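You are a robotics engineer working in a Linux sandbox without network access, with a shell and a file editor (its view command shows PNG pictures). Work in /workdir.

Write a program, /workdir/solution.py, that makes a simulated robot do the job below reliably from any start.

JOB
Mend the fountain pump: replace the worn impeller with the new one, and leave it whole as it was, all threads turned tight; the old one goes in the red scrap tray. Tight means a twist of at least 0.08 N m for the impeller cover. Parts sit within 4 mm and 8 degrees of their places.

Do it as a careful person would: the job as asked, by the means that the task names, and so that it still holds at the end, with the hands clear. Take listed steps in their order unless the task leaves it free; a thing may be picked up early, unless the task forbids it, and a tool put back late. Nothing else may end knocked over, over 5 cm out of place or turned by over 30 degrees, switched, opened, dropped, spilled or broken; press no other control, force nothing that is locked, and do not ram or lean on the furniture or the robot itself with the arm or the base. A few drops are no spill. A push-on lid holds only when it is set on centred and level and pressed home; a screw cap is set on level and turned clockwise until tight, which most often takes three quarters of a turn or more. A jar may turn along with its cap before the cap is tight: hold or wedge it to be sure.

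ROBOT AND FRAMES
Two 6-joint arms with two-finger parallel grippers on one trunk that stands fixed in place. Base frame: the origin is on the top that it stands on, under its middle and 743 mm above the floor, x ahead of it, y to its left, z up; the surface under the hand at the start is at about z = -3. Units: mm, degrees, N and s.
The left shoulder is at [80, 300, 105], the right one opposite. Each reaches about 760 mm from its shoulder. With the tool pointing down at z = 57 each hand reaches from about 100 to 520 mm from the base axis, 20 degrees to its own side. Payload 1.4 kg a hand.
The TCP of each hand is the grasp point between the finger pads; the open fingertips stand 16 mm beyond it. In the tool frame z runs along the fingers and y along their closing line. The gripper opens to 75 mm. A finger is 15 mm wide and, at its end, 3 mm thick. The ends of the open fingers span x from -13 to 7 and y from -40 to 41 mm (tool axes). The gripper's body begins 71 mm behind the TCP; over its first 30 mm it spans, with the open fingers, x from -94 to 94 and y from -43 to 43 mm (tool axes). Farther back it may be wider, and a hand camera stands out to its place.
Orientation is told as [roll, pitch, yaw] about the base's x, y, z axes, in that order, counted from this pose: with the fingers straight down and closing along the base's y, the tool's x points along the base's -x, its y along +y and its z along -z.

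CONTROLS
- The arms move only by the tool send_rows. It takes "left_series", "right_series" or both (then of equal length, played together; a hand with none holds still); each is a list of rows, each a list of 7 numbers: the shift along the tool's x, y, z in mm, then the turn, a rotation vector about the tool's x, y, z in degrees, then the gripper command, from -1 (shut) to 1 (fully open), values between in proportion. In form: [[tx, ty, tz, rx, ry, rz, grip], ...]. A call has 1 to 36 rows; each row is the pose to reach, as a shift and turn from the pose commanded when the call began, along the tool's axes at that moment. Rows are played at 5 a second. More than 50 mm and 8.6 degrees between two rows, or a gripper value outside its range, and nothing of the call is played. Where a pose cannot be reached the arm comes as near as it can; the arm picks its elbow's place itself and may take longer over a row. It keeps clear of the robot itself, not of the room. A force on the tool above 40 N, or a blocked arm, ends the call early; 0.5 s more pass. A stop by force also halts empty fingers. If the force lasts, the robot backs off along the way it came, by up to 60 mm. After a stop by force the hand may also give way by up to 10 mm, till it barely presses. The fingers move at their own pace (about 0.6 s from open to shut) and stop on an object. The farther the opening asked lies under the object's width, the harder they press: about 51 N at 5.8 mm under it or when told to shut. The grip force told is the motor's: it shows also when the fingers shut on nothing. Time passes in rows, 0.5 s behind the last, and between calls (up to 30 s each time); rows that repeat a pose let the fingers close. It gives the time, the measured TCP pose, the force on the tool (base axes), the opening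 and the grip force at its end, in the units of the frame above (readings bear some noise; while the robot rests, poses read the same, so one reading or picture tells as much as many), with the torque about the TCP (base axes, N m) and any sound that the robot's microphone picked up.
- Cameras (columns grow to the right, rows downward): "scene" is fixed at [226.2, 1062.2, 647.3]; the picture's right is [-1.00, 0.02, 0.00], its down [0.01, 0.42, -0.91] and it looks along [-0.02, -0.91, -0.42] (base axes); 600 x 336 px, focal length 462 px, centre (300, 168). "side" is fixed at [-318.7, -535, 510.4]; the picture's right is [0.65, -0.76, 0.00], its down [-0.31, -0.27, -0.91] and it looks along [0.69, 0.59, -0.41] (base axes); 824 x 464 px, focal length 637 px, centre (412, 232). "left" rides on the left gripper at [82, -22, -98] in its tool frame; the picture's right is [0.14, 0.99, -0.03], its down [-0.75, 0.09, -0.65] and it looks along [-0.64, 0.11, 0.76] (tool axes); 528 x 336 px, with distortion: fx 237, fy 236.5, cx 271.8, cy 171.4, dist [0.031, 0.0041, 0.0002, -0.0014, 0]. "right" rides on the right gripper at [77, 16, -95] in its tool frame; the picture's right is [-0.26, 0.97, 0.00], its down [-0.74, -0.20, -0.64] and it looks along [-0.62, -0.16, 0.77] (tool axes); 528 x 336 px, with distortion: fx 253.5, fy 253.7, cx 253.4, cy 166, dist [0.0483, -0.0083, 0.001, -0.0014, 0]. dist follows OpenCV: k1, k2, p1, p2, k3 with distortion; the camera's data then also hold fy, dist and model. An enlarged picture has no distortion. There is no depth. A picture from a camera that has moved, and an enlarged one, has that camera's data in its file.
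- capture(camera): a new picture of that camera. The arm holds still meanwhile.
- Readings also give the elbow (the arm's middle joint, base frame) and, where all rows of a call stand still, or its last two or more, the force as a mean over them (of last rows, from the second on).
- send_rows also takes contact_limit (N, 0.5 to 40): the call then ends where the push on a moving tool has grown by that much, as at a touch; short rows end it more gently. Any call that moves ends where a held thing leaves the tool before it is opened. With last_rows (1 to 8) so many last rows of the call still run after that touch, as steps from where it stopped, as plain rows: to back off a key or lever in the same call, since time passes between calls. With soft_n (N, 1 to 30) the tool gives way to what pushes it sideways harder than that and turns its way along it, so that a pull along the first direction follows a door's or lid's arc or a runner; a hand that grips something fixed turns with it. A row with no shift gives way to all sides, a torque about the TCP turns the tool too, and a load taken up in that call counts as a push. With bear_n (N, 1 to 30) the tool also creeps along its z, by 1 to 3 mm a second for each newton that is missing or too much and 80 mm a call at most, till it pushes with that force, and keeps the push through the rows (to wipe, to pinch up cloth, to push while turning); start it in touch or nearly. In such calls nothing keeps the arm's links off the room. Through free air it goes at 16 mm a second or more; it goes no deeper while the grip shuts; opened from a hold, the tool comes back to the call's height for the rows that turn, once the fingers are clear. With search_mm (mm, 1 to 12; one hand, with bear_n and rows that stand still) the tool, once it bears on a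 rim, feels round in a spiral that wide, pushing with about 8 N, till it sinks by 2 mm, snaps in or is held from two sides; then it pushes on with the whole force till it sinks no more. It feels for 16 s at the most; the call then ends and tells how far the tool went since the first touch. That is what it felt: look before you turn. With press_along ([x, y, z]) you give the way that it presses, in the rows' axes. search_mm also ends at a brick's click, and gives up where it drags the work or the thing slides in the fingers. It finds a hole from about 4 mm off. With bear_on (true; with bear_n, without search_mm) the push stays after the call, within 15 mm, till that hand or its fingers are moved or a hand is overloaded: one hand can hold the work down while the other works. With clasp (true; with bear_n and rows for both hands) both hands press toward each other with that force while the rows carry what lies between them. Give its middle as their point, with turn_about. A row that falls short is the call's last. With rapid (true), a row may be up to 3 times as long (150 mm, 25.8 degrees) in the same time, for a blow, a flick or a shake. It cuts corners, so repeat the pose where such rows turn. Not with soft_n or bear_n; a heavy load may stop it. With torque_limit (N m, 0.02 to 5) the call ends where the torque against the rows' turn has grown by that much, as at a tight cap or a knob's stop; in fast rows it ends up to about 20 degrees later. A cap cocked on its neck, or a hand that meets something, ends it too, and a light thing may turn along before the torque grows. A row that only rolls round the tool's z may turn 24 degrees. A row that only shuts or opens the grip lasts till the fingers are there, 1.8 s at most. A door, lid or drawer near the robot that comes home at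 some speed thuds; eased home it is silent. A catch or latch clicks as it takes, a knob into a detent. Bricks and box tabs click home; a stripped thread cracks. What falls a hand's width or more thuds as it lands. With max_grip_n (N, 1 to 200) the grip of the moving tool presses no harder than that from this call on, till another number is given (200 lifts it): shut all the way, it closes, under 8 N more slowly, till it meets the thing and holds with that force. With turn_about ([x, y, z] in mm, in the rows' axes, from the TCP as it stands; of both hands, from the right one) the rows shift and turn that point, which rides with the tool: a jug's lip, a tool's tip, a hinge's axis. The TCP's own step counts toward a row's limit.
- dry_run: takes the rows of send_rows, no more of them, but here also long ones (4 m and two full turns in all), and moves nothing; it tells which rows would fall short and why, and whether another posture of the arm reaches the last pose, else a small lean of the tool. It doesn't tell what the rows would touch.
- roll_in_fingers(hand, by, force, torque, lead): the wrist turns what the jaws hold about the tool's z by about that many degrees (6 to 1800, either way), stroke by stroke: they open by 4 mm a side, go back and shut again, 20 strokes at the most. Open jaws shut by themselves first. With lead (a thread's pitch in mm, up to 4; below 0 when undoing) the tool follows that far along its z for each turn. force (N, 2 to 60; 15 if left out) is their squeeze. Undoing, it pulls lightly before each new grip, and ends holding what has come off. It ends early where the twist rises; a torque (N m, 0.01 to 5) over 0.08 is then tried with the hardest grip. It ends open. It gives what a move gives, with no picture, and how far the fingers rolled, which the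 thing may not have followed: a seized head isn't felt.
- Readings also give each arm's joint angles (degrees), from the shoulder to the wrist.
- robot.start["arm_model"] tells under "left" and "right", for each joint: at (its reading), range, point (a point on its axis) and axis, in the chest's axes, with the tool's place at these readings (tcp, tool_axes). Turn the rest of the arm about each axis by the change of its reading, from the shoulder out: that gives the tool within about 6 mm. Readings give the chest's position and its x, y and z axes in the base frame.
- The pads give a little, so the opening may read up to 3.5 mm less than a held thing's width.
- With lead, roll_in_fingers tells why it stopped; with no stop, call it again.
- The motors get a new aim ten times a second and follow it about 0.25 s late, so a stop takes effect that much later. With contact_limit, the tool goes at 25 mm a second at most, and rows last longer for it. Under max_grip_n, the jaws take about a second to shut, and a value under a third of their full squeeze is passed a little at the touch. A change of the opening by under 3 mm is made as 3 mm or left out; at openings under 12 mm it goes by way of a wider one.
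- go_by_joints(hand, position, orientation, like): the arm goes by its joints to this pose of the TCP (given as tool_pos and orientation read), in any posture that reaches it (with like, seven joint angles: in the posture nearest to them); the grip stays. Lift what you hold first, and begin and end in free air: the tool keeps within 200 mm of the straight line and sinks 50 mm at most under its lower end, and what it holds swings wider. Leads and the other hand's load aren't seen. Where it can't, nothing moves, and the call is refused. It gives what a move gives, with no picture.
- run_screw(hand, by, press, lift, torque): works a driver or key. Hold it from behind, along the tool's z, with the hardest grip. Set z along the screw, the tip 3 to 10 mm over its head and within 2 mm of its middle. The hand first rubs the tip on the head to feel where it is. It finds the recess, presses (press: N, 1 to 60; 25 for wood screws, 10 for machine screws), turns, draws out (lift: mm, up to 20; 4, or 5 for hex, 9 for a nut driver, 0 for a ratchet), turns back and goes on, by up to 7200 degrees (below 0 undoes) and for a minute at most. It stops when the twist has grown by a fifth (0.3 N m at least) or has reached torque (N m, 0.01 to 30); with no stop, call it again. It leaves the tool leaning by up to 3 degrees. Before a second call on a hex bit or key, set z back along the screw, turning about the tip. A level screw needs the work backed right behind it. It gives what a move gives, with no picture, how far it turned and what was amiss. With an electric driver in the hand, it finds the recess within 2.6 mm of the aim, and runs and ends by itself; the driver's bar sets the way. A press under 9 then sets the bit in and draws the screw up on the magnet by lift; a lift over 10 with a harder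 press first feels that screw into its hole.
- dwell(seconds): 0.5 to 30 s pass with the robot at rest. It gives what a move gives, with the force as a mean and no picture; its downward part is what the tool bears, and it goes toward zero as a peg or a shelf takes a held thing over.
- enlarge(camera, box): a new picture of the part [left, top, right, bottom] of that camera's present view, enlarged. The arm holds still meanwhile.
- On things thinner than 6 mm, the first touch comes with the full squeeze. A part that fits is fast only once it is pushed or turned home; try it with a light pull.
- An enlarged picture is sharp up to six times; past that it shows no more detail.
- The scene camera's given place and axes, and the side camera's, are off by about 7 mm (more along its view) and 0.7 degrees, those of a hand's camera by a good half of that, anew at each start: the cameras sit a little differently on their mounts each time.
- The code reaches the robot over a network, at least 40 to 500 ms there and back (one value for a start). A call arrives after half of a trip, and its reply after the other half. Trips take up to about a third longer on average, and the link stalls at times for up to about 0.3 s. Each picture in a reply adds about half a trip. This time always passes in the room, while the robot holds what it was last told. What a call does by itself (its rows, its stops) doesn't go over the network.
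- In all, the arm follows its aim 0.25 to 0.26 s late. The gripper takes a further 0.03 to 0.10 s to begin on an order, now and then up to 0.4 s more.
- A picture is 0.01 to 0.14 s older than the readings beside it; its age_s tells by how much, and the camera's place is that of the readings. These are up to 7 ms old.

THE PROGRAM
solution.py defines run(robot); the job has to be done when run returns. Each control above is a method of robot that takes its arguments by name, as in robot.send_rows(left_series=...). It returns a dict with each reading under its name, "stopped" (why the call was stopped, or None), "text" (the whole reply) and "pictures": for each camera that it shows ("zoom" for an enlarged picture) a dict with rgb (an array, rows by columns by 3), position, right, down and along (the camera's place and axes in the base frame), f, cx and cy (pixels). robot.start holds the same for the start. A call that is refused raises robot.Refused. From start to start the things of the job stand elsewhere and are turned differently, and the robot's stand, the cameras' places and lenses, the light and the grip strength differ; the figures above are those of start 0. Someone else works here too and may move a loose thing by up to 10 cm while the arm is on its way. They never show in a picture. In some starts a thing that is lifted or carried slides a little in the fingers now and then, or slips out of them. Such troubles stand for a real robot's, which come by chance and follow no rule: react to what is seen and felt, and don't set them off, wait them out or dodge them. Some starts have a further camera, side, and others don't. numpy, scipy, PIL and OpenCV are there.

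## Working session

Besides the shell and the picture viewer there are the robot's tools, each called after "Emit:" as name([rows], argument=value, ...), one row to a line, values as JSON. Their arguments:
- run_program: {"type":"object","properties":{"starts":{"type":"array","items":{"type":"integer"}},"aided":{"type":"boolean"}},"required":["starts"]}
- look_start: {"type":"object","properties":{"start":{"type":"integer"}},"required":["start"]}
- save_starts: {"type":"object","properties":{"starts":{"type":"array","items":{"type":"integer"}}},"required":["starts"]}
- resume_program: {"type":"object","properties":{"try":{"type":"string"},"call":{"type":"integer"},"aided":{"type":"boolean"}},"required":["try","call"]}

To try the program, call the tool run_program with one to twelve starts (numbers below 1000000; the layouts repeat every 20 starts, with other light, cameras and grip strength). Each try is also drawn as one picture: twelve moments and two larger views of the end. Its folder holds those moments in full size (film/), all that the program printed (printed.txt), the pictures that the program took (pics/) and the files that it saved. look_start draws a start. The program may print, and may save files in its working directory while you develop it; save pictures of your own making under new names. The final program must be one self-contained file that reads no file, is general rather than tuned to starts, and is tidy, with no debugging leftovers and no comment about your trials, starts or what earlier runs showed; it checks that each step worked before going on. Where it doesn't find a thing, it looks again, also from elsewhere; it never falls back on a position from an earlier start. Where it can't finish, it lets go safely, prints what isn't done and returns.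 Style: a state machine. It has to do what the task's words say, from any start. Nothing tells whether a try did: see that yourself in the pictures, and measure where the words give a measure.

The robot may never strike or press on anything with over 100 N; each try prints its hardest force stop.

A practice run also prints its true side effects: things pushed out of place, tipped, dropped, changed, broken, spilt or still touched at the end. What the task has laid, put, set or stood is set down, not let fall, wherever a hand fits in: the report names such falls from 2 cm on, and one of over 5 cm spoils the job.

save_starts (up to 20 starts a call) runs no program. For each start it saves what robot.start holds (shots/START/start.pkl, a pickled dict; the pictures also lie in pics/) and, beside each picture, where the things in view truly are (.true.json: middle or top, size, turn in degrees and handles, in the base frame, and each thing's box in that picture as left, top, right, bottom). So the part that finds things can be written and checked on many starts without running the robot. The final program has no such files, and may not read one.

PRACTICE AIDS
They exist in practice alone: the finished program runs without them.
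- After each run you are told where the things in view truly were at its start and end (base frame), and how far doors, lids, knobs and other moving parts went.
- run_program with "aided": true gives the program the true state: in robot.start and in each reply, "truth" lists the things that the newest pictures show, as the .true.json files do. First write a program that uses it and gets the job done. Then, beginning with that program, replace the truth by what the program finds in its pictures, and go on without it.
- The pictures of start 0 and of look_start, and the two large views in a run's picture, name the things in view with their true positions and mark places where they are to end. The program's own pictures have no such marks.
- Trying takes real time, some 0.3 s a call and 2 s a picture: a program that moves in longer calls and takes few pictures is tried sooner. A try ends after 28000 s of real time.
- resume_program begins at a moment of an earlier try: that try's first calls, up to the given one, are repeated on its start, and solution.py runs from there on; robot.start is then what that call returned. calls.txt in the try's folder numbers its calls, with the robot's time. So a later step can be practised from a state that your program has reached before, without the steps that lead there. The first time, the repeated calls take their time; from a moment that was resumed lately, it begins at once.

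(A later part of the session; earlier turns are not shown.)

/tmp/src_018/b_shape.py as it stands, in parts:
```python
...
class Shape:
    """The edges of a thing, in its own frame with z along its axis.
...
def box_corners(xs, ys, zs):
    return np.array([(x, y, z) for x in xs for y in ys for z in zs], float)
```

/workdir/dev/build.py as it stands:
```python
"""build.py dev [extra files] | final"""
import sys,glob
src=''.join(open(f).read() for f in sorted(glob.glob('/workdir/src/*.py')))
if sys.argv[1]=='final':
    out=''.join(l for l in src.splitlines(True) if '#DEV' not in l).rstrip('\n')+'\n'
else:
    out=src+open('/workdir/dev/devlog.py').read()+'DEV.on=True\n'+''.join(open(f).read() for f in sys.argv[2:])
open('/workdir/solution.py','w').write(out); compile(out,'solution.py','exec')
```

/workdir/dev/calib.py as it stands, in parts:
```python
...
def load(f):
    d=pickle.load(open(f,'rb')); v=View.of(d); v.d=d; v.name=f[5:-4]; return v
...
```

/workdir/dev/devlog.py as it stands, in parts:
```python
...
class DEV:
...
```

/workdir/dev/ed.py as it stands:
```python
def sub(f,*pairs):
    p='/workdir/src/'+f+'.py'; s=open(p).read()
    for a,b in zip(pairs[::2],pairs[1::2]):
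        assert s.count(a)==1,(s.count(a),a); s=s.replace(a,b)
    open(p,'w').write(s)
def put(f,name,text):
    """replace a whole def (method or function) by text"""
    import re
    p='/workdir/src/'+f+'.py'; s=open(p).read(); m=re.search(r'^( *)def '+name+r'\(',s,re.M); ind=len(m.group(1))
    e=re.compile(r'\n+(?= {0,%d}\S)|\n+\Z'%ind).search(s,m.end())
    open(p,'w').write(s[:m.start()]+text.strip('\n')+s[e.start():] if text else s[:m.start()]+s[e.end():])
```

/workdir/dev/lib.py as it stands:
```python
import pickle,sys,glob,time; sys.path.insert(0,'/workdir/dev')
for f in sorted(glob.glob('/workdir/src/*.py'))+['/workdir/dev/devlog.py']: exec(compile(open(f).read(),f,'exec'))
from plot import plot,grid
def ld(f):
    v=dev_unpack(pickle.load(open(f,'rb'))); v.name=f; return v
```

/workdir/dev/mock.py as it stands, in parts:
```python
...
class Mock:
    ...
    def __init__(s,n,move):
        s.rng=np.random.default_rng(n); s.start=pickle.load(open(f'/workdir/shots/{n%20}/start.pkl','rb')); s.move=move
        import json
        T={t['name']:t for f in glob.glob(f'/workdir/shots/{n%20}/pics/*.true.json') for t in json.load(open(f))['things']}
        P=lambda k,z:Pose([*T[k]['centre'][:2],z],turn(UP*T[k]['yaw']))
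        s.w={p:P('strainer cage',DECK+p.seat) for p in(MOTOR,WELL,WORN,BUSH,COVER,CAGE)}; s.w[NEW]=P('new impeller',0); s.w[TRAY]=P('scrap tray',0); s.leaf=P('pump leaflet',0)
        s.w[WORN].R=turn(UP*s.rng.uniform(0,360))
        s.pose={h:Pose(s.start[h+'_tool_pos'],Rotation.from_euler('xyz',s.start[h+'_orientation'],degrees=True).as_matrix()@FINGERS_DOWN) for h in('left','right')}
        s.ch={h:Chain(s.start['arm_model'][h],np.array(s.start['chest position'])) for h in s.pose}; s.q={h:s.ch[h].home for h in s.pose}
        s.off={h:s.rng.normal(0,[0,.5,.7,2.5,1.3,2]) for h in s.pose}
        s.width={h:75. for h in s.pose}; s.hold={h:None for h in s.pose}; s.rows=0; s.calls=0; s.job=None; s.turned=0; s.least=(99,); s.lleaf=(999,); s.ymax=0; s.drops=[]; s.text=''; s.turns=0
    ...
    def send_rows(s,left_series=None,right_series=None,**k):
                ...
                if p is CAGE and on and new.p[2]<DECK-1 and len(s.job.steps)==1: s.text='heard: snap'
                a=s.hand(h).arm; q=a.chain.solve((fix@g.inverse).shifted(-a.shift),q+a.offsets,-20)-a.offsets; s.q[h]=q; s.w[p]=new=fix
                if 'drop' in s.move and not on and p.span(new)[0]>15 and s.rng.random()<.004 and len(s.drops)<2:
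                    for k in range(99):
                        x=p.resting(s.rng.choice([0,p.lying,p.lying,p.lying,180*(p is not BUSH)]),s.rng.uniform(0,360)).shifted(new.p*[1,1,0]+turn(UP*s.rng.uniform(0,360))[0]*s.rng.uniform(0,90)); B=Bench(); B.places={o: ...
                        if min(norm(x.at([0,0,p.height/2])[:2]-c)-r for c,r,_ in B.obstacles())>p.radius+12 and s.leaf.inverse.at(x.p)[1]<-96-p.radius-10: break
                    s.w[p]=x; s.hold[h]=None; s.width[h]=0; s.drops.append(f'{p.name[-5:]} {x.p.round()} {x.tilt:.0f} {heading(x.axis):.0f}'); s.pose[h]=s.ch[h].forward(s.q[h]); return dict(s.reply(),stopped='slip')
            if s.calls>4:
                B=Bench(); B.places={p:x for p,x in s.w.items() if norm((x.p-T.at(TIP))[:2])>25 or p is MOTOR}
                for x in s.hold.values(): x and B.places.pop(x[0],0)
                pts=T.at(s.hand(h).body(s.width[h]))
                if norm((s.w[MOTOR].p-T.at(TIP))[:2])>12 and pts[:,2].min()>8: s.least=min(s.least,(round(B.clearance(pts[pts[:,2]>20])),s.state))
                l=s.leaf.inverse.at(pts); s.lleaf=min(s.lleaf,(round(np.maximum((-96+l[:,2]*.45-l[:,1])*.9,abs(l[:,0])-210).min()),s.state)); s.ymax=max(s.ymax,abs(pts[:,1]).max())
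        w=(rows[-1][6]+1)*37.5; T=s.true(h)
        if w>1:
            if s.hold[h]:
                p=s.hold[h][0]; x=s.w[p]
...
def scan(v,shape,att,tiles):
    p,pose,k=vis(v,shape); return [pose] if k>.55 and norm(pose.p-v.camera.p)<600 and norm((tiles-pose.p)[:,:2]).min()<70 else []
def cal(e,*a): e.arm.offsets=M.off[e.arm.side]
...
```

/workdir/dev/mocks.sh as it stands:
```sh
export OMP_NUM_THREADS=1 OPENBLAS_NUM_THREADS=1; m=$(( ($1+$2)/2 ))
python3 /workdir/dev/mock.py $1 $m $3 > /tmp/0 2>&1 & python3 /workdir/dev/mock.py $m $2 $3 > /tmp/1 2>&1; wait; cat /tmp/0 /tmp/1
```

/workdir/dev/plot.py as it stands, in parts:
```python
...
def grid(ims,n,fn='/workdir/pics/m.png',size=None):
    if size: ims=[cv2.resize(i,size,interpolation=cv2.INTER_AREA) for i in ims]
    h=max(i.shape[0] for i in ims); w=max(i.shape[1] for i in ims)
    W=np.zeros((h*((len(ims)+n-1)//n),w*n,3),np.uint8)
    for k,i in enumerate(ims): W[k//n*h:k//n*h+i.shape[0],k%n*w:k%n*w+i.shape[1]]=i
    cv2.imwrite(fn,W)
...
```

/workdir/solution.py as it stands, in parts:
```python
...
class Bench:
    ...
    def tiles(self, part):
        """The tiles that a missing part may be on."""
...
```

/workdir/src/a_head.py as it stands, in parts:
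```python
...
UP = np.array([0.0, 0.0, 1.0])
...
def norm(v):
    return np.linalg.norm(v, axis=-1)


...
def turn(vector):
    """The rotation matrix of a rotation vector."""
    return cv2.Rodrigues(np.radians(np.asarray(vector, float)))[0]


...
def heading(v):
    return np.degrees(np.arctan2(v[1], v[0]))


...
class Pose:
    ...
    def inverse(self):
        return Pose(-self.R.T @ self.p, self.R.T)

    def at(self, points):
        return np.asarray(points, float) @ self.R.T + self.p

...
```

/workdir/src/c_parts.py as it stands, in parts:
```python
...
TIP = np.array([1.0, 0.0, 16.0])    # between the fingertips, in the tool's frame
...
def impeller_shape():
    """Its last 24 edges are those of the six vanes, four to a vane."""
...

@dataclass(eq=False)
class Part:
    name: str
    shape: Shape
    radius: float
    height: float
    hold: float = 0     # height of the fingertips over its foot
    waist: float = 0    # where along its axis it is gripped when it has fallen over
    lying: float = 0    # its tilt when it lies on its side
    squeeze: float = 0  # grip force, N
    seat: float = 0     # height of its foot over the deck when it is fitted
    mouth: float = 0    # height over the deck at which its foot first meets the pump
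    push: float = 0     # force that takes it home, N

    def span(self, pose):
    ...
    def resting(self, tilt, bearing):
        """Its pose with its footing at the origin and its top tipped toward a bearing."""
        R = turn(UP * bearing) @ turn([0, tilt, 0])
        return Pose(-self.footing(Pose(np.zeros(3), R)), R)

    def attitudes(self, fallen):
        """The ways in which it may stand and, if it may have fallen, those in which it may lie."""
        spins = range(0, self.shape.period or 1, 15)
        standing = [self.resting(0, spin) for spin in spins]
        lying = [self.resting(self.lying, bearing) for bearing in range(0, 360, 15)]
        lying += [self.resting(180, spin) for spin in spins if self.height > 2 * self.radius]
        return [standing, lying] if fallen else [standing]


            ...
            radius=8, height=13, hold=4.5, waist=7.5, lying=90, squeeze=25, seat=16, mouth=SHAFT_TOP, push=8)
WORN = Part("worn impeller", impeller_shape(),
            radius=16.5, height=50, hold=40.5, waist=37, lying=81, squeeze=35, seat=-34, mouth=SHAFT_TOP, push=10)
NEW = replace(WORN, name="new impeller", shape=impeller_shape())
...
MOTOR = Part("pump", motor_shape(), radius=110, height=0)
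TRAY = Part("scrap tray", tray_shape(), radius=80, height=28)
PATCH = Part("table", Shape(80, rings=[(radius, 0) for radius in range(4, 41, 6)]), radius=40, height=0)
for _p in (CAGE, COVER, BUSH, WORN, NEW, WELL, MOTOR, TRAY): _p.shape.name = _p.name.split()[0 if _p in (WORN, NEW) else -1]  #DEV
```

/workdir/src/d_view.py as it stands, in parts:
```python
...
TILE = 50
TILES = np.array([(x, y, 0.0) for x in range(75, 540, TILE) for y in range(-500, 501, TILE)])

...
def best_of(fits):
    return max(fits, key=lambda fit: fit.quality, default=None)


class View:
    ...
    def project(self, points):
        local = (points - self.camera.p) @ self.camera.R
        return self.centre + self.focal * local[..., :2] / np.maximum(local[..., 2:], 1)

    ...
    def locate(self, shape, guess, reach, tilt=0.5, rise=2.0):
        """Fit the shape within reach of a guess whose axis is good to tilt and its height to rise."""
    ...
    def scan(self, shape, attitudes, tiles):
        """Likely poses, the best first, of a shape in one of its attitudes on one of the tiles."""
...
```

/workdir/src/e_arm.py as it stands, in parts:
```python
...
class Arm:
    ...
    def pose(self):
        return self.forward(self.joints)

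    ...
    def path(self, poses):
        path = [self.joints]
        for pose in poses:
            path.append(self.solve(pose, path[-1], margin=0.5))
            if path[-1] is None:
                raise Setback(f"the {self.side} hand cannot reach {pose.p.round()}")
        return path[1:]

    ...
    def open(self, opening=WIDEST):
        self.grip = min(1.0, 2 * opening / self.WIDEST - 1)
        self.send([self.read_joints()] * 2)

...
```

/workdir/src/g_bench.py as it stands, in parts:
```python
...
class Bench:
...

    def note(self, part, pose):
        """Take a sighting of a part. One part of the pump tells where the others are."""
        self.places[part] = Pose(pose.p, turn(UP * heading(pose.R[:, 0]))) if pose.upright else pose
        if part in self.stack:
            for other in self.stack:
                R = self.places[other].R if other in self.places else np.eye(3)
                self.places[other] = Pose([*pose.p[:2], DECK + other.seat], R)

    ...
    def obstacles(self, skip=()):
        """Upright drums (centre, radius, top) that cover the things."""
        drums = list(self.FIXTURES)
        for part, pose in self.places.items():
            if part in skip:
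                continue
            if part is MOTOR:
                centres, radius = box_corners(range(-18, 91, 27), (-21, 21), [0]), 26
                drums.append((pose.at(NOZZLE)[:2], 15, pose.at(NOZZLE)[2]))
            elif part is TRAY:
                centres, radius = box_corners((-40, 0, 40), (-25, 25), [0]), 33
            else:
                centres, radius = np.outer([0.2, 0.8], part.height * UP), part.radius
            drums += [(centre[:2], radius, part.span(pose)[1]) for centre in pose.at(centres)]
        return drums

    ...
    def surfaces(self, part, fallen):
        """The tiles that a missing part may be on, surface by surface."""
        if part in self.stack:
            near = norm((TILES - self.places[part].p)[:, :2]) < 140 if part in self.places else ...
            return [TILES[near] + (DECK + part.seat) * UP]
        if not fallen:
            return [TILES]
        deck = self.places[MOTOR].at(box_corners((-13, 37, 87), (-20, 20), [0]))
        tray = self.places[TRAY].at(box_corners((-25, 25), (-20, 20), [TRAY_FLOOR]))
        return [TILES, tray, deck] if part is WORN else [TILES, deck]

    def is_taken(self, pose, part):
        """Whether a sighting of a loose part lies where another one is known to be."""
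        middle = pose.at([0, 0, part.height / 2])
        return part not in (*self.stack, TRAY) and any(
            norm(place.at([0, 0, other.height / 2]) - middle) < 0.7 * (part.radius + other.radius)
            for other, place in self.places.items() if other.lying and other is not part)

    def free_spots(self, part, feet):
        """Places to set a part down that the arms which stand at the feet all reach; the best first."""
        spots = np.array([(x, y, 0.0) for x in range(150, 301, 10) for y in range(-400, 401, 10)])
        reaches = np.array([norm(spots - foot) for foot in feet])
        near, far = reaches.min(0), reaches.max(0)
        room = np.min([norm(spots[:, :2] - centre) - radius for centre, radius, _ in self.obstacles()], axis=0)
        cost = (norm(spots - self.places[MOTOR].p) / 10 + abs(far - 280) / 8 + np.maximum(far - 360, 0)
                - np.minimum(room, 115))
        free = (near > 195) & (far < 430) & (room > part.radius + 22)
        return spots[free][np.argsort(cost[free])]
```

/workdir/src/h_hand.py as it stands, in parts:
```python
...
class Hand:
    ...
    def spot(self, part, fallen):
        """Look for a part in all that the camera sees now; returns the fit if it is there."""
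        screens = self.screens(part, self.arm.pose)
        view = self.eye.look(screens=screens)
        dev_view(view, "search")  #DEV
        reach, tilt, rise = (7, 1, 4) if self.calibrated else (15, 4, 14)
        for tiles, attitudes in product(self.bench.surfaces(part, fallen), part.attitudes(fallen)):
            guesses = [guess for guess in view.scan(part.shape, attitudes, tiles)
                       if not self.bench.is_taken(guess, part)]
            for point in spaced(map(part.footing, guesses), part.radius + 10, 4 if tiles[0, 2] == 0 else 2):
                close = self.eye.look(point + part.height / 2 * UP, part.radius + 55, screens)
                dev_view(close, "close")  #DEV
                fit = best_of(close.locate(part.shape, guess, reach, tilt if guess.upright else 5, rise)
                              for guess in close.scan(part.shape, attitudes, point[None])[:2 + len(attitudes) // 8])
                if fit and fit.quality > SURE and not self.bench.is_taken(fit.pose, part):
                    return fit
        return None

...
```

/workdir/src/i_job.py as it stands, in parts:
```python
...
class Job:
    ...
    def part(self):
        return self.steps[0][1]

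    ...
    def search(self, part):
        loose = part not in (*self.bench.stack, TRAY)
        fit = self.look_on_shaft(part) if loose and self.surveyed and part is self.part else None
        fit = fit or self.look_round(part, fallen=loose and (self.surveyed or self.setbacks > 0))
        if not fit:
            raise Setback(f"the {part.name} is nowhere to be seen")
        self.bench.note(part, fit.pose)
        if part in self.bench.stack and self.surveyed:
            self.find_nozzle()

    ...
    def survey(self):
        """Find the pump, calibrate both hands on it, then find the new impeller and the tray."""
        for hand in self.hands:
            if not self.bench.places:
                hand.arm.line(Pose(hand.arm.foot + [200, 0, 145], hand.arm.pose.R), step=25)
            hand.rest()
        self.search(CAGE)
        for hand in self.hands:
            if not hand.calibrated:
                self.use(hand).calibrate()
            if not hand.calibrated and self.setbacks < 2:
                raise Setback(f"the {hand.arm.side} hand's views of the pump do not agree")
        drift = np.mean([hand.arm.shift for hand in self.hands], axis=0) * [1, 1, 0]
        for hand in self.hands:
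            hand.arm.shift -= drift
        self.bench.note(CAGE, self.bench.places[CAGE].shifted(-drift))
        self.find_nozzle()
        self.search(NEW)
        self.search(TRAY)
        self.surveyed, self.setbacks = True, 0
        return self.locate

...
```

View /workdir/pics/m.png

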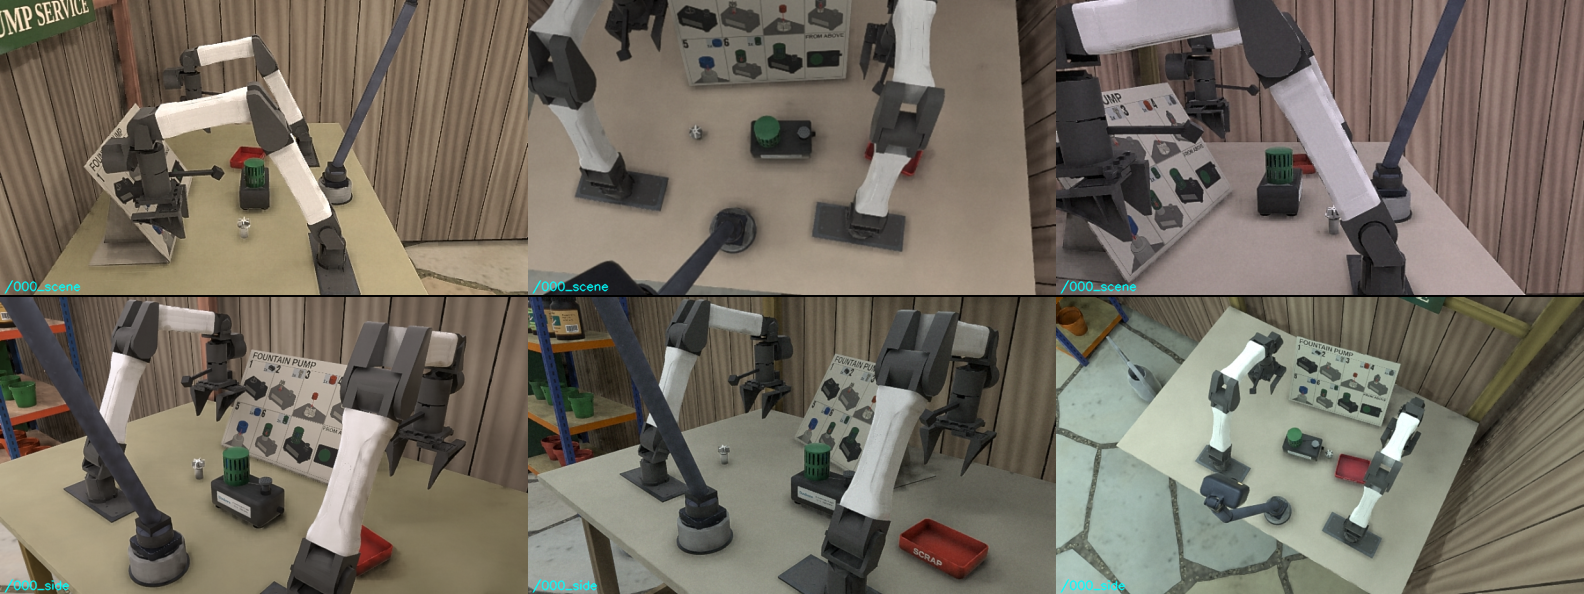

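```bash
cd /workdir && cat > /tmp/a.py <<'E'
import sys; sys.path.insert(0,'/workdir/dev')
from lib import *
ims=[]
for s,k in((3,1),(12,1),(19,1),(0,1)):
    f=sorted(glob.glob(f'runs/019_start{s}/v*search.pkl'))[k]; v=ld(f); T=v.d['truth']; t=T['pump leaflet']
    c=[pickle.load(open(g,'rb')) for g in sorted(glob.glob(f'runs/019_start{s}/f0*cage.pkl'))][8]; off=c['fit'][0]+[0,0,34.5]-T['strainer cage']['centre']
    P=Pose(np.r_[(t['centre']+off)[:2],0],turn(UP*(t['yaw']+90))); print(t,off)
    a=np.radians(float(sys.argv[1])); x0=float(sys.argv[2])
    u,w=np.meshgrid(np.arange(-250,250),np.arange(320,-20,-1)); pts=P.at(np.stack([x0+w*np.sin(a),-u,w*np.cos(a)],-1))
    im=cv2.remap(v.rgb[...,::-1].copy(),v.project(pts).astype(np.float32),None,cv2.INTER_LINEAR); cv2.rectangle(im,(40,23),(460,320),(0,0,255),1); ims.append(im)
grid(ims,2)
E
python3 /tmp/a.py 30 -94
```

```text
{'name': 'pump leaflet', 'centre': [577.0, 182.0, 127.0], 'size': [420.0, 193.0, 265.0], 'yaw': -110.0, 'tilt': 0, 'foot_top_z': [-6.0, 259.0]} [-5.19 -7.15  5.35]
{'name': 'pump leaflet', 'centre': [660.0, 211.0, 130.0], 'size': [420.0, 193.0, 265.0], 'yaw': -101.0, 'tilt': 0, 'foot_top_z': [-3.0, 262.0]} [ 6.6  -3.19  2.28]
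{'name': 'pump leaflet', 'centre': [493.0, 9.0, 127.0], 'size': [420.0, 193.0, 265.0], 'yaw': -78.0, 'tilt': 0, 'foot_top_z': [-5.0, 260.0]} [-15.84  -2.23   3.02]
{'name': 'pump leaflet', 'centre': [541.0, 85.0, 130.0], 'size': [420.0, 193.0, 265.0], 'yaw': -89.0, 'tilt': 0, 'foot_top_z': [-3.0, 262.0]} [-1.09 -5.37  2.72]
```

View /workdir/pics/m.png

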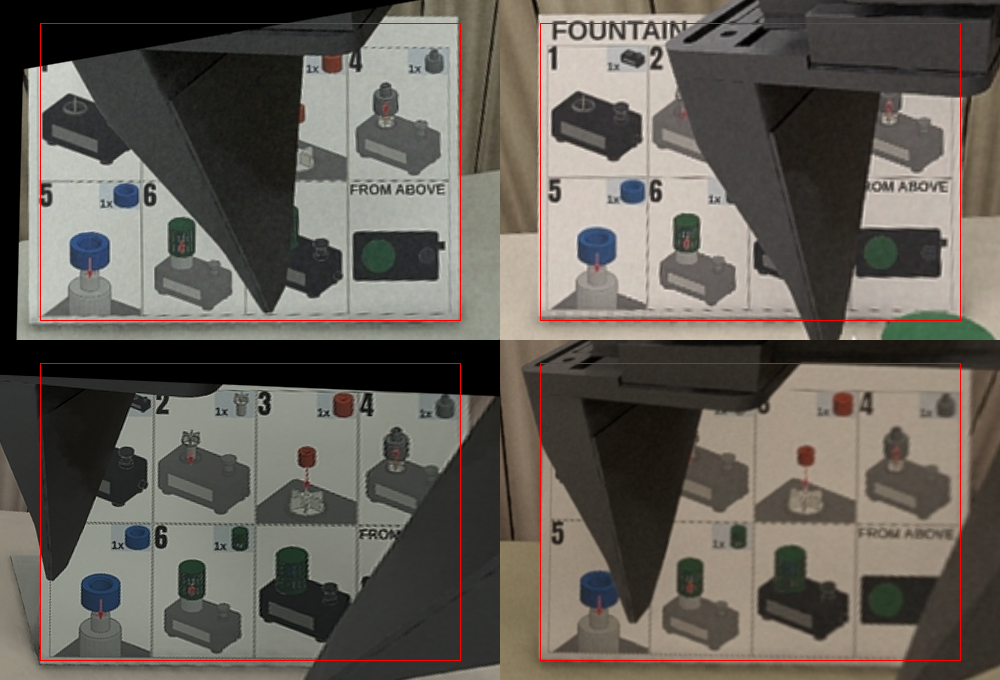

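```bash
cd /workdir && PYTHONPATH=dev python3 - <<'E'
from ed import *
sub('c_parts','''@dataclass(eq=False)
''','''def leaflet_shape():
    """The sheet's border and its printed frames. Its origin is the middle of its lower edge; it leans back along x."""
    sheet = Pose(np.zeros(3), turn([0, 30, 0]))
    lines = [[(0, y, 7), (0, y, 272)] for y in (-210, -102.5, 0, 102.5, 210)]
    lines += [[(0, -205, z), (0, 205, z)] for z in (1, 7, 139, 272)]
    return Shape(50, lines=sheet.at(lines))


@dataclass(eq=False)
''','''PATCH = Part(''','''LEAFLET = Part("leaflet", leaflet_shape(), radius=210, height=262)
PATCH = Part(''','WELL, MOTOR, TRAY): _p','WELL, MOTOR, TRAY, LEAFLET): _p')
E
cat > /tmp/a.py <<'E'
import sys; sys.path.insert(0,'/workdir/dev')
from lib import *
ims=[]
for s in map(int,sys.argv[1:]):
  for f in sorted(glob.glob(f'runs/019_start{s}/v0*search.pkl'))[1:5:3]:
    v=ld(f); T=v.d['truth']; t=T['pump leaflet']
    c=[pickle.load(open(g,'rb')) for g in sorted(glob.glob(f'runs/019_start{s}/f0*cage.pkl'))][8]; off=c['fit'][0]+[0,0,34.5]-T['strainer cage']['centre']
    P=Pose(np.r_[(t['centre']+off)[:2],0],turn(UP*(t['yaw']+90)))@Pose([-94,0,0]); t0=time.time()
    g=v.scan(LEAFLET.shape,[Pose([0,0,0],turn(UP*a)) for a in range(-27,28,3)],TILES[(TILES[:,0]>340)&(abs(TILES[:,1])<360)]+2*UP)
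    fits=[v.locate(LEAFLET.shape,x,5,1,3) for x in g[:5]]; fit=best_of(fits); e=P.inverse@fit.pose
    print(s,f[-15:-11],np.array([DEV.scores[id(x)] for x in g[:3]]),np.array([x.quality for x in fits]),e.p,round(heading(e.R[:,0]),1),round(time.time()-t0),flush=True)
E
sed -i 's/for x in range(75, 540, TILE)/for x in range(75, 590, TILE)/' src/d_view.py; export OMP_NUM_THREADS=1; python3 /tmp/a.py 0 1 2 3 4 5 > /tmp/0 & python3 /tmp/a.py 6 9 10 11 12 19 > /tmp/1; wait; cat /tmp/0 /tmp/1
```

```text
0 v047 [0.41 0.38 0.38] [0.23 0.23 0.64 0.23 0.23] [-8.34  0.42  2.8 ] -0.2 18
1 v048 [0.43 0.4  0.37] [0.56 0.46 0.57 0.53 0.57] [-5.18 -2.75  1.78] 3.3 21
1 v060 [0.16 0.15 0.14] [0. 0. 0. 0. 0.] [-20.84  -2.16  -1.08] -0.0 13
2 v045 [0.37 0.36 0.36] [0.72 0.22 0.19 0.72 0.59] [-0.6  -0.96  2.01] 0.2 19
3 v048 [0.42 0.41 0.4 ] [0.2  0.21 0.72 0.72 0.72] [-7.61  2.37  3.16] 0.9 17
4 v047 [0.35 0.34 0.32] [0.19 0.2  0.54 0.68 0.68] [-6.9   0.01 -0.07] 0.8 19
5 v048 [0.38 0.33 0.32] [0.72 0.63 0.18 0.17 0.46] [-4.51  3.57  4.95] 0.1 19
6 v048 [0.41 0.39 0.34] [0.57 0.68 0.67 0.19 0.68] [-8.64 -0.54  3.42] 0.4 22
6 v059 [0.21 0.19 0.18] [0.   0.35 0.   0.35 0.27] [-22.43 106.82   1.98] -0.7 16
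9 v044 [0.5  0.36 0.35] [0.   0.61 0.   0.61 0.67] [ 4.39 -6.13  1.9 ] -1.8 18
10 v046 [0.38 0.36 0.34] [0.   0.   0.19 0.57 0.59] [-13.5    1.64   2.57] 0.0 17
10 v066 [0.16 0.15 0.15] [0. 0. 0. 0. 0.] [-21.46 106.44   5.06] -2.0 16
11 v047 [0.4  0.37 0.37] [0.58 0.65 0.65 0.   0.  ] [-4.09 -2.91  4.61] -0.5 19
12 v043 [0.37 0.37 0.33] [0.   0.67 0.67 0.54 0.45] [-5.92  1.22  0.02] -0.6 16
19 v048 [0.39 0.39 0.32] [0.   0.66 0.71 0.71 0.  ] [-6.86  3.71  1.01] 0.8 21
19 v064 [0.37 0.35 0.35] [0.2  0.2  0.2  0.17 0.5 ] [-11.39   3.5    3.05] -0.5 18
```

```bash
cd /workdir && PYTHONPATH=dev python3 - <<'E'
from ed import *
sub('c_parts','return Shape(50, lines=sheet.at(lines))','return Shape(50, lines=sheet.at(lines), blocks=[sheet.at(box_corners((0, 3), (-210, 210), (0, 300)))])',
'''    hold: float = 0 ''','''    spins: range = range(1)     # turns about its axis in which it is looked for
    hold: float = 0 ''','''        spins = range(0, self.shape.period or 1, 15)
''','','self.resting(0, spin) for spin in spins','self.resting(0, spin) for spin in self.spins','self.resting(180, spin) for spin in spins','self.resting(180, spin) for spin in self.spins',
'''WORN = Part("worn impeller", impeller_shape(),
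            radius=16.5, height=50, hold=40.5,''','''WORN = Part("worn impeller", impeller_shape(), radius=16.5, height=50, spins=range(0, 60, 15),
            hold=40.5,''','radius=80, height=28)','radius=80, height=28, spins=range(0, 180, 15))','radius=210, height=262)','radius=210, height=262, spins=range(-27, 28, 3))')
sub('g_bench','''            if part is MOTOR:
''','''            if part is LEAFLET:
                drums += [(pose.at([x + 50, y, 0])[:2], 60, min(1.75 * x + 55, part.height))
                          for x in range(0, 121, 40) for y in range(-165, 166, 55)]
                continue
            if part is MOTOR:
''','''        if not fallen:
''','''        if part is LEAFLET:
            return [TILES[(TILES[:, 0] > self.places[MOTOR].p[0]) & (abs(TILES[:, 1]) < 360)] + 2 * UP]
        if not fallen:
''','part not in (*self.stack, TRAY) and any(','self.is_loose(part) and any(',
'''    def note(self''','''    def is_loose(self, part):
        return part not in (*self.stack, TRAY, LEAFLET)

    def note(self''',
'''        spots = np.array([(x, y, 0.0) for x in range(150, 301, 10) for y in range(-400, 401, 10)])''',
'''        spots = box_corners(range(150, 401 if LEAFLET in self.places else 301, 10), range(-400, 441, 10), [0])''')
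sub('h_hand','part.radius + 10, 4 if tiles[0, 2] == 0 else 2)','min(part.radius + 10, 60), 4 if len(tiles) > 9 else 2)')
sub('i_job','loose = part not in (*self.bench.stack, TRAY)','loose = self.bench.is_loose(part)','''        self.search(NEW)
''','''        with suppress(Setback):
            self.search(LEAFLET)
        self.search(NEW)
''','then find the new impeller and the tray','then find the other things')
import re
s=open('dev/mock.py').read()
s=s.replace("s.leaf=P('pump leaflet',0)\n","s.leaf=P('pump leaflet',0); s.w[LEAFLET]=s.leaf@Pose([0,-97,2],turn(UP*90))\n").replace("if norm((x.p-T.at(TIP))[:2])>25 or p is MOTOR}","if (norm((x.p-T.at(TIP))[:2])>25 or p is MOTOR) and p is not LEAFLET}").replace("return [pose] if k>.55","return [pose] if k>(.35 if p is LEAFLET else .55)")
open('dev/mock.py','w').write(s)
E
sh dev/mocks.sh 0 20
```

```text
0 ok 426 1891 12s 12 survey leaf 34 put_aside y 547  [] 0 
1 ok 444 1985 13s 15 grip leaf 15 grip y 457  [] 0 
2 ok 428 1870 12s 15 survey leaf 53 tighten y 547  [] 0 
3 ok 427 1865 12s 12 survey leaf 74 tighten y 547  [] 0 
4 ok 443 1962 12s 15 survey leaf 93 grip y 476  [] 0 
5 ok 428 1876 12s 15 survey leaf 84 put_aside y 547  [] 0 
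6 ok 446 2085 13s 13 survey leaf 19 locate y 499  [] 0 
7 ok 425 1826 12s 16 survey leaf 52 put_aside y 466  [] 0 
8 ok 449 2099 12s 15 survey leaf 72 locate y 477  [] 0 
9 ok 425 1906 15s 15 survey leaf 121 put_aside y 547  [] 0 
10 ok 429 1910 13s 1 grip leaf 70 grip y 477  [] 0 
11 ok 431 1877 12s 13 survey leaf 109 scrap y 523  [] 0 
12 ok 422 1820 14s 15 survey leaf 75 grip y 546  [] 0 
13 ok 432 1945 12s 14 survey leaf 52 grip y 454  [] 0 
14 ok 435 1907 12s 14 survey leaf 100 tighten y 512  [] 0 
15 ok 449 2025 12s 13 survey leaf 105 grip y 408  [] 0 
16 ok 456 2106 14s 17 locate leaf 38 put_aside y 497  [] 0 
17 ok 431 1881 13s 14 survey leaf 21 put_aside y 454  [] 0 
18 ok 422 1874 15s 14 survey leaf 114 put_aside y 548  [] 0 
19 ok 442 2019 13s 14 survey leaf 54 put_on y 497  [] 0 
```

```bash
cd /workdir && PYTHONPATH=dev python3 - <<'E'
from ed import *
sub('g_bench','''                - np.minimum(room, 115))''','''                + np.maximum(abs(spots) - (300, 380, 0), 0).sum(1) / 2 - np.minimum(room, 115))''')
E
sh dev/mocks.sh 0 20; python3 dev/build.py dev
```

```text
0 ok 427 1852 12s 12 grip leaf 55 put_aside y 418  [] 0 
1 ok 444 1985 13s 15 grip leaf 15 grip y 457  [] 0 
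2 ok 428 1836 12s 15 survey leaf 53 tighten y 419  [] 0 
3 ok 427 1814 13s 12 survey leaf 74 tighten y 431  [] 0 
4 ok 443 1965 13s 15 survey leaf 86 put_aside y 441  [] 0 
5 ok 428 1835 12s 15 survey leaf 91 grip y 407  [] 0 
6 ok 448 2066 13s 13 survey leaf 19 put_on y 491  [] 0 
7 ok 425 1834 13s 16 survey leaf 122 scrap y 467  [] 0 
8 ok 449 2096 13s 15 survey leaf 80 locate y 502  [] 0 
9 ok 426 1909 15s 15 survey leaf 126 tighten y 548  [] 0 
10 ok 429 1911 14s 1 grip leaf 95 grip y 479  [] 0 
11 ok 431 1837 12s 13 survey leaf 109 scrap y 402  [] 0 
12 ok 422 1823 15s 15 survey leaf 75 grip y 547  [] 0 
13 ok 432 1940 13s 14 survey leaf 52 grip y 455  [] 0 
14 ok 435 1906 13s 14 survey leaf 100 tighten y 502  [] 0 
15 ok 449 2018 13s 13 survey leaf 141 grip y 419  [] 0 
16 ok 456 2066 13s 16 put_aside leaf 51 put_aside y 474  [] 0 
17 ok 431 1874 13s 14 survey leaf 41 grip y 431  [] 0 
18 ok 422 1836 15s 14 survey leaf 127 tighten y 455  [] 0 
19 ok 442 2009 13s 14 survey leaf 17 put_aside y 459  [] 0 
```

Emit:
run_program(starts=[41,42,43,44,46,47,49,50,52,53,56,58], aided=false)

```text
start 41: the program ran to its end; ended at 931 s after 536 calls; force stops 0; side effects: none; picture: runs/020_start41/film.png
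truly, at the start (base frame, mm): new impeller middle [253.0, 265.0, 22.0], turned 5.0 degrees; foam ring middle [266.0, -62.0, 111.0], turned -86.0 degrees; strainer cage middle [266.0, -62.0, 98.0], turned -86.0 degrees; scrap tray middle [275.0, -361.0, 11.0], turned -95.0 degrees; pump motor middle [268.0, -98.0, 45.0], turned -86.0 degrees; pump leaflet middle [554.0, 24.0, 130.0], turned -108.0 degrees
truly, at the end (base frame, mm): new impeller middle [266.0, -62.0, 54.0], turned -30.0 degrees; foam ring middle [266.0, -63.0, 111.0], turned -166.0 degrees; impeller cover middle [266.0, -62.0, 92.0], turned -157.0 degrees; strainer cage middle [266.0, -62.0, 98.0], turned -86.0 degrees; worn impeller middle [274.0, -360.0, 26.0], turned -107.0 degrees; red scrap tray top [275.0, -361.0, 1.0], turned -95.0 degrees; scrap tray middle [275.0, -361.0, 11.0], turned -95.0 degrees; pump motor middle [268.0, -97.0, 45.0], turned -86.0 degrees; pump leaflet middle [554.0, 24.0, 130.0], turned -108.0 degrees
The pump is mended.

start 42: the program ran to its end; ended at 794 s after 513 calls; force stops 0; side effects: none; picture: runs/020_start42/film.png
truly, at the start (base frame, mm): new impeller middle [231.0, 218.0, 22.0], turned -69.0 degrees; foam ring middle [337.0, 92.0, 111.0], turned -105.0 degrees; impeller cover middle [337.0, 92.0, 91.0], turned -105.0 degrees; strainer cage middle [337.0, 92.0, 97.0], turned -105.0 degrees; red scrap tray top [301.0, -212.0, 1.0], turned -106.0 degrees; scrap tray middle [301.0, -212.0, 11.0], turned -106.0 degrees; pump leaflet middle [549.0, 91.0, 129.0], turned -86.0 degrees; pump motor middle [328.0, 58.0, 45.0], turned -105.0 degrees
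truly, at the end (base frame, mm): new impeller middle [337.0, 92.0, 54.0], turned -68.0 degrees; foam ring middle [337.0, 92.0, 111.0], turned -172.0 degrees; impeller cover middle [337.0, 92.0, 91.0], turned -175.0 degrees; strainer cage middle [337.0, 92.0, 97.0], turned -105.0 degrees; worn impeller middle [304.0, -210.0, 26.0], turned 168.0 degrees; red scrap tray top [301.0, -212.0, 1.0], turned -106.0 degrees; scrap tray middle [301.0, -212.0, 11.0], turned -106.0 degrees; pump motor middle [328.0, 58.0, 45.0], turned -105.0 degrees; pump leaflet middle [549.0, 91.0, 129.0], turned -86.0 degrees
The pump is mended.

start 43: the program ran to its end; ended at 705 s after 475 calls; force stops 0; side effects: none; picture: runs/020_start43/film.png
truly, at the start (base frame, mm): new impeller middle [302.0, 209.0, 19.0], turned -76.0 degrees; foam ring middle [285.0, 37.0, 108.0], turned -81.0 degrees; impeller cover middle [285.0, 37.0, 89.0], turned -81.0 degrees; strainer cage middle [285.0, 37.0, 95.0], turned -81.0 degrees; scrap tray middle [299.0, -237.0, 8.0], turned -80.0 degrees; pump leaflet middle [577.0, 182.0, 127.0], turned -110.0 degrees; pump motor middle [290.0, 2.0, 43.0], turned -81.0 degrees
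truly, at the end (base frame, mm): new impeller middle [284.0, 37.0, 51.0], turned -79.0 degrees; foam ring middle [285.0, 36.0, 108.0], turned -158.0 degrees; impeller cover middle [284.0, 37.0, 89.0], turned -155.0 degrees; strainer cage middle [284.0, 37.0, 95.0], turned -83.0 degrees; worn impeller middle [302.0, -235.0, 23.0], turned -75.0 degrees; scrap tray middle [299.0, -237.0, 8.0], turned -80.0 degrees; pump motor middle [290.0, 2.0, 43.0], turned -80.0 degrees; pump leaflet middle [577.0, 182.0, 127.0], turned -110.0 degrees
The pump is mended.

start 44: the program ran to its end; ended at 761 s after 491 calls; force stops 0; side effects: none; picture: runs/020_start44/film.png
truly, at the start (base frame, mm): new impeller middle [252.0, 349.0, 20.0], turned -149.0 degrees; foam ring middle [278.0, 79.0, 109.0], turned -94.0 degrees; impeller cover middle [278.0, 79.0, 90.0], turned -94.0 degrees; strainer cage middle [278.0, 79.0, 96.0], turned -94.0 degrees; red scrap tray top [271.0, -234.0, -1.0], turned -98.0 degrees; scrap tray middle [271.0, -234.0, 9.0], turned -98.0 degrees; pump leaflet middle [587.0, 169.0, 127.0], turned -102.0 degrees; pump motor middle [275.0, 44.0, 43.0], turned -94.0 degrees
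truly, at the end (base frame, mm): new impeller middle [277.0, 79.0, 52.0], turned 168.0 degrees; foam ring middle [277.0, 80.0, 109.0], turned -177.0 degrees; impeller cover middle [277.0, 79.0, 90.0], turned -165.0 degrees; strainer cage middle [277.0, 79.0, 96.0], turned -95.0 degrees; worn impeller middle [274.0, -235.0, 24.0], turned 165.0 degrees; red scrap tray top [271.0, -234.0, -1.0], turned -98.0 degrees; scrap tray middle [271.0, -234.0, 9.0], turned -98.0 degrees; pump motor middle [275.0, 44.0, 43.0], turned -94.0 degrees; pump leaflet middle [587.0, 169.0, 127.0], turned -102.0 degrees
The pump is mended.

start 46: the program ran to its end; ended at 1149 s after 636 calls; force stops 0; side effects: none; picture: runs/020_start46/film.png
truly, at the start (base frame, mm): new impeller middle [118.0, 95.0, 21.0], turned -32.0 degrees; foam ring middle [229.0, -26.0, 110.0], turned -93.0 degrees; impeller cover middle [229.0, -26.0, 91.0], turned -93.0 degrees; strainer cage middle [229.0, -26.0, 97.0], turned -93.0 degrees; red scrap tray top [208.0, -336.0, 0.0], turned -77.0 degrees; scrap tray middle [208.0, -336.0, 10.0], turned -77.0 degrees; pump leaflet middle [488.0, 45.0, 129.0], turned -101.0 degrees; pump motor middle [227.0, -62.0, 45.0], turned -93.0 degrees
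truly, at the end (base frame, mm): new impeller middle [229.0, -26.0, 53.0], turned -34.0 degrees; foam ring middle [230.0, -25.0, 110.0], turned -158.0 degrees; impeller cover middle [229.0, -26.0, 91.0], turned -157.0 degrees; strainer cage middle [229.0, -26.0, 97.0], turned -92.0 degrees; worn impeller middle [208.0, -336.0, 25.0], turned 133.0 degrees; red scrap tray top [208.0, -336.0, 0.0], turned -77.0 degrees; scrap tray middle [208.0, -336.0, 10.0], turned -77.0 degrees; pump motor middle [227.0, -62.0, 45.0], turned -93.0 degrees; pump leaflet middle [488.0, 45.0, 129.0], turned -101.0 degrees
check_scrapped: the scrap tray is nowhere to be seen
The pump is mended.

start 47: the program ran to its end; ended at 990 s after 484 calls; force stops 0; side effects: none; picture: runs/020_start47/film.png
truly, at the start (base frame, mm): new impeller middle [335.0, 237.0, 23.0], turned -169.0 degrees; strainer cage middle [269.0, 74.0, 98.0], turned -82.0 degrees; red scrap tray top [294.0, -201.0, 2.0], turned -102.0 degrees; scrap tray middle [294.0, -201.0, 12.0], turned -102.0 degrees; pump motor middle [274.0, 38.0, 46.0], turned -82.0 degrees; pump leaflet middle [578.0, -9.0, 130.0], turned -95.0 degrees
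truly, at the end (base frame, mm): new impeller middle [269.0, 74.0, 55.0], turned 161.0 degrees; foam ring middle [269.0, 73.0, 112.0], turned -149.0 degrees; impeller cover middle [269.0, 74.0, 92.0], turned -153.0 degrees; strainer cage middle [269.0, 74.0, 98.0], turned -82.0 degrees; worn impeller middle [291.0, -198.0, 27.0], turned -66.0 degrees; red scrap tray top [294.0, -201.0, 2.0], turned -102.0 degrees; scrap tray middle [294.0, -201.0, 12.0], turned -102.0 degrees; pump motor middle [274.0, 38.0, 46.0], turned -82.0 degrees
The pump is mended.

start 49: the program ran to its end; ended at 935 s after 511 calls; force stops 0; side effects: none; picture: runs/020_start49/film.png
truly, at the start (base frame, mm): new impeller middle [162.0, 90.0, 25.0], turned 37.0 degrees; foam ring middle [303.0, 156.0, 114.0], turned -95.0 degrees; impeller cover middle [303.0, 156.0, 95.0], turned -95.0 degrees; strainer cage middle [303.0, 156.0, 101.0], turned -95.0 degrees; red scrap tray top [289.0, -100.0, 4.0], turned -89.0 degrees; pump leaflet middle [598.0, 271.0, 132.0], turned -99.0 degrees; pump motor middle [300.0, 121.0, 48.0], turned -95.0 degrees; scrap tray middle [289.0, -100.0, 14.0], turned -89.0 degrees
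truly, at the end (base frame, mm): new impeller middle [302.0, 157.0, 57.0], turned 59.0 degrees; foam ring middle [302.0, 157.0, 114.0], turned -165.0 degrees; impeller cover middle [302.0, 157.0, 95.0], turned -165.0 degrees; strainer cage middle [302.0, 157.0, 101.0], turned -95.0 degrees; worn impeller middle [295.0, -102.0, 29.0], turned -151.0 degrees; red scrap tray top [289.0, -100.0, 4.0], turned -89.0 degrees; pump motor middle [300.0, 121.0, 48.0], turned -94.0 degrees; scrap tray middle [289.0, -100.0, 14.0], turned -89.0 degrees; pump leaflet middle [598.0, 271.0, 132.0], turned -99.0 degrees
The pump is mended.

start 50: the program ran to its end; ended at 776 s after 511 calls; force stops 0; side effects: none; picture: runs/020_start50/film.png
truly, at the start (base frame, mm): new impeller middle [299.0, -70.0, 20.0], turned -138.0 degrees; strainer cage middle [274.0, 73.0, 96.0], turned -78.0 degrees; red scrap tray top [295.0, -181.0, -1.0], turned -76.0 degrees; scrap tray middle [295.0, -181.0, 9.0], turned -76.0 degrees; pump motor middle [281.0, 39.0, 44.0], turned -78.0 degrees; pump leaflet middle [584.0, 24.0, 128.0], turned -79.0 degrees
truly, at the end (base frame, mm): new impeller middle [274.0, 73.0, 52.0], turned -150.0 degrees; foam ring middle [273.0, 74.0, 110.0], turned -150.0 degrees; impeller cover middle [274.0, 73.0, 90.0], turned -150.0 degrees; strainer cage middle [274.0, 73.0, 96.0], turned -79.0 degrees; worn impeller middle [297.0, -179.0, 24.0], turned -64.0 degrees; red scrap tray top [295.0, -181.0, -1.0], turned -76.0 degrees; scrap tray middle [295.0, -181.0, 9.0], turned -76.0 degrees; pump motor middle [281.0, 39.0, 44.0], turned -79.0 degrees; pump leaflet middle [584.0, 24.0, 128.0], turned -79.0 degrees
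The pump is mended.

start 52: the program ran to its end; ended at 803 s after 521 calls; force stops 0; side effects: none; picture: runs/020_start52/film.png
truly, at the start (base frame, mm): new impeller middle [433.0, 155.0, 22.0], turned -67.0 degrees; foam ring middle [320.0, 144.0, 111.0], turned -95.0 degrees; impeller cover middle [320.0, 144.0, 92.0], turned -95.0 degrees; strainer cage middle [320.0, 144.0, 98.0], turned -95.0 degrees; scrap tray middle [306.0, -149.0, 11.0], turned -92.0 degrees; pump motor middle [317.0, 108.0, 45.0], turned -95.0 degrees; pump leaflet middle [660.0, 211.0, 130.0], turned -101.0 degrees
truly, at the end (base frame, mm): new impeller middle [319.0, 144.0, 54.0], turned -60.0 degrees; foam ring middle [319.0, 145.0, 111.0], turned -161.0 degrees; impeller cover middle [319.0, 144.0, 92.0], turned -161.0 degrees; strainer cage middle [319.0, 144.0, 98.0], turned -95.0 degrees; worn impeller middle [314.0, -152.0, 26.0], turned -150.0 degrees; scrap tray middle [306.0, -149.0, 11.0], turned -92.0 degrees; pump motor middle [316.0, 109.0, 45.0], turned -94.0 degrees; pump leaflet middle [660.0, 211.0, 130.0], turned -101.0 degrees
The pump is mended.

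start 53: the program ran to its end; ended at 817 s after 507 calls; force stops 0; side effects: none; picture: runs/020_start53/film.png
truly, at the start (base frame, mm): new impeller middle [365.0, -68.0, 19.0], turned -173.0 degrees; foam ring middle [292.0, 50.0, 108.0], turned -98.0 degrees; impeller cover middle [292.0, 50.0, 88.0], turned -98.0 degrees; strainer cage middle [292.0, 50.0, 94.0], turned -98.0 degrees; red scrap tray top [298.0, -222.0, -2.0], turned -110.0 degrees; scrap tray middle [298.0, -222.0, 8.0], turned -110.0 degrees; pump motor middle [287.0, 15.0, 42.0], turned -98.0 degrees; pump leaflet middle [577.0, -32.0, 126.0], turned -88.0 degrees
truly, at the end (base frame, mm): new impeller middle [292.0, 50.0, 51.0], turned -93.0 degrees; foam ring middle [292.0, 50.0, 108.0], turned -173.0 degrees; impeller cover middle [292.0, 50.0, 88.0], turned -174.0 degrees; strainer cage middle [292.0, 50.0, 94.0], turned -99.0 degrees; worn impeller middle [295.0, -226.0, 23.0], turned 167.0 degrees; red scrap tray top [298.0, -222.0, -2.0], turned -110.0 degrees; scrap tray middle [298.0, -222.0, 8.0], turned -110.0 degrees; pump motor middle [287.0, 15.0, 42.0], turned -98.0 degrees; pump leaflet middle [577.0, -32.0, 126.0], turned -88.0 degrees
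The pump is mended.

start 56: the program ran to its end; ended at 988 s after 504 calls; force stops 0; side effects: none; picture: runs/020_start56/film.png
truly, at the start (base frame, mm): new impeller middle [350.0, 14.0, 16.0], turned -102.0 degrees; foam ring middle [252.0, -55.0, 106.0], turned -85.0 degrees; impeller cover middle [252.0, -55.0, 86.0], turned -85.0 degrees; strainer cage middle [252.0, -55.0, 92.0], turned -85.0 degrees; red scrap tray top [259.0, -350.0, -5.0], turned -103.0 degrees; scrap tray middle [259.0, -350.0, 5.0], turned -103.0 degrees; pump leaflet middle [554.0, 76.0, 124.0], turned -94.0 degrees; pump motor middle [255.0, -90.0, 40.0], turned -85.0 degrees
truly, at the end (base frame, mm): new impeller middle [252.0, -54.0, 48.0], turned -91.0 degrees; foam ring middle [252.0, -54.0, 106.0], turned -158.0 degrees; impeller cover middle [252.0, -54.0, 86.0], turned -156.0 degrees; strainer cage middle [252.0, -54.0, 92.0], turned -85.0 degrees; worn impeller middle [265.0, -353.0, 20.0], turned -107.0 degrees; red scrap tray top [259.0, -350.0, -5.0], turned -103.0 degrees; scrap tray middle [259.0, -350.0, 5.0], turned -103.0 degrees; pump motor middle [255.0, -90.0, 40.0], turned -85.0 degrees; pump leaflet middle [554.0, 76.0, 124.0], turned -94.0 degrees
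The pump is mended.

start 58: the program ran to its end; ended at 737 s after 476 calls; force stops 0; side effects: none; picture: runs/020_start58/film.png
truly, at the start (base frame, mm): new impeller middle [223.0, 82.0, 15.0], turned 93.0 degrees; foam ring middle [312.0, 196.0, 104.0], turned -92.0 degrees; impeller cover middle [312.0, 196.0, 85.0], turned -92.0 degrees; strainer cage middle [312.0, 196.0, 91.0], turned -92.0 degrees; red scrap tray top [306.0, -137.0, -6.0], turned -83.0 degrees; pump motor middle [310.0, 160.0, 39.0], turned -92.0 degrees; scrap tray middle [306.0, -137.0, 4.0], turned -83.0 degrees; pump leaflet middle [593.0, 99.0, 123.0], turned -88.0 degrees
truly, at the end (base frame, mm): new impeller middle [311.0, 196.0, 47.0], turned 68.0 degrees; foam ring middle [311.0, 196.0, 104.0], turned -164.0 degrees; impeller cover middle [311.0, 196.0, 85.0], turned -164.0 degrees; strainer cage middle [311.0, 196.0, 91.0], turned -100.0 degrees; worn impeller middle [312.0, -141.0, 19.0], turned -150.0 degrees; red scrap tray top [306.0, -137.0, -6.0], turned -83.0 degrees; pump motor middle [310.0, 161.0, 39.0], turned -92.0 degrees; scrap tray middle [306.0, -137.0, 4.0], turned -83.0 degrees; pump leaflet middle [593.0, 99.0, 123.0], turned -88.0 degrees
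The pump is mended.
```

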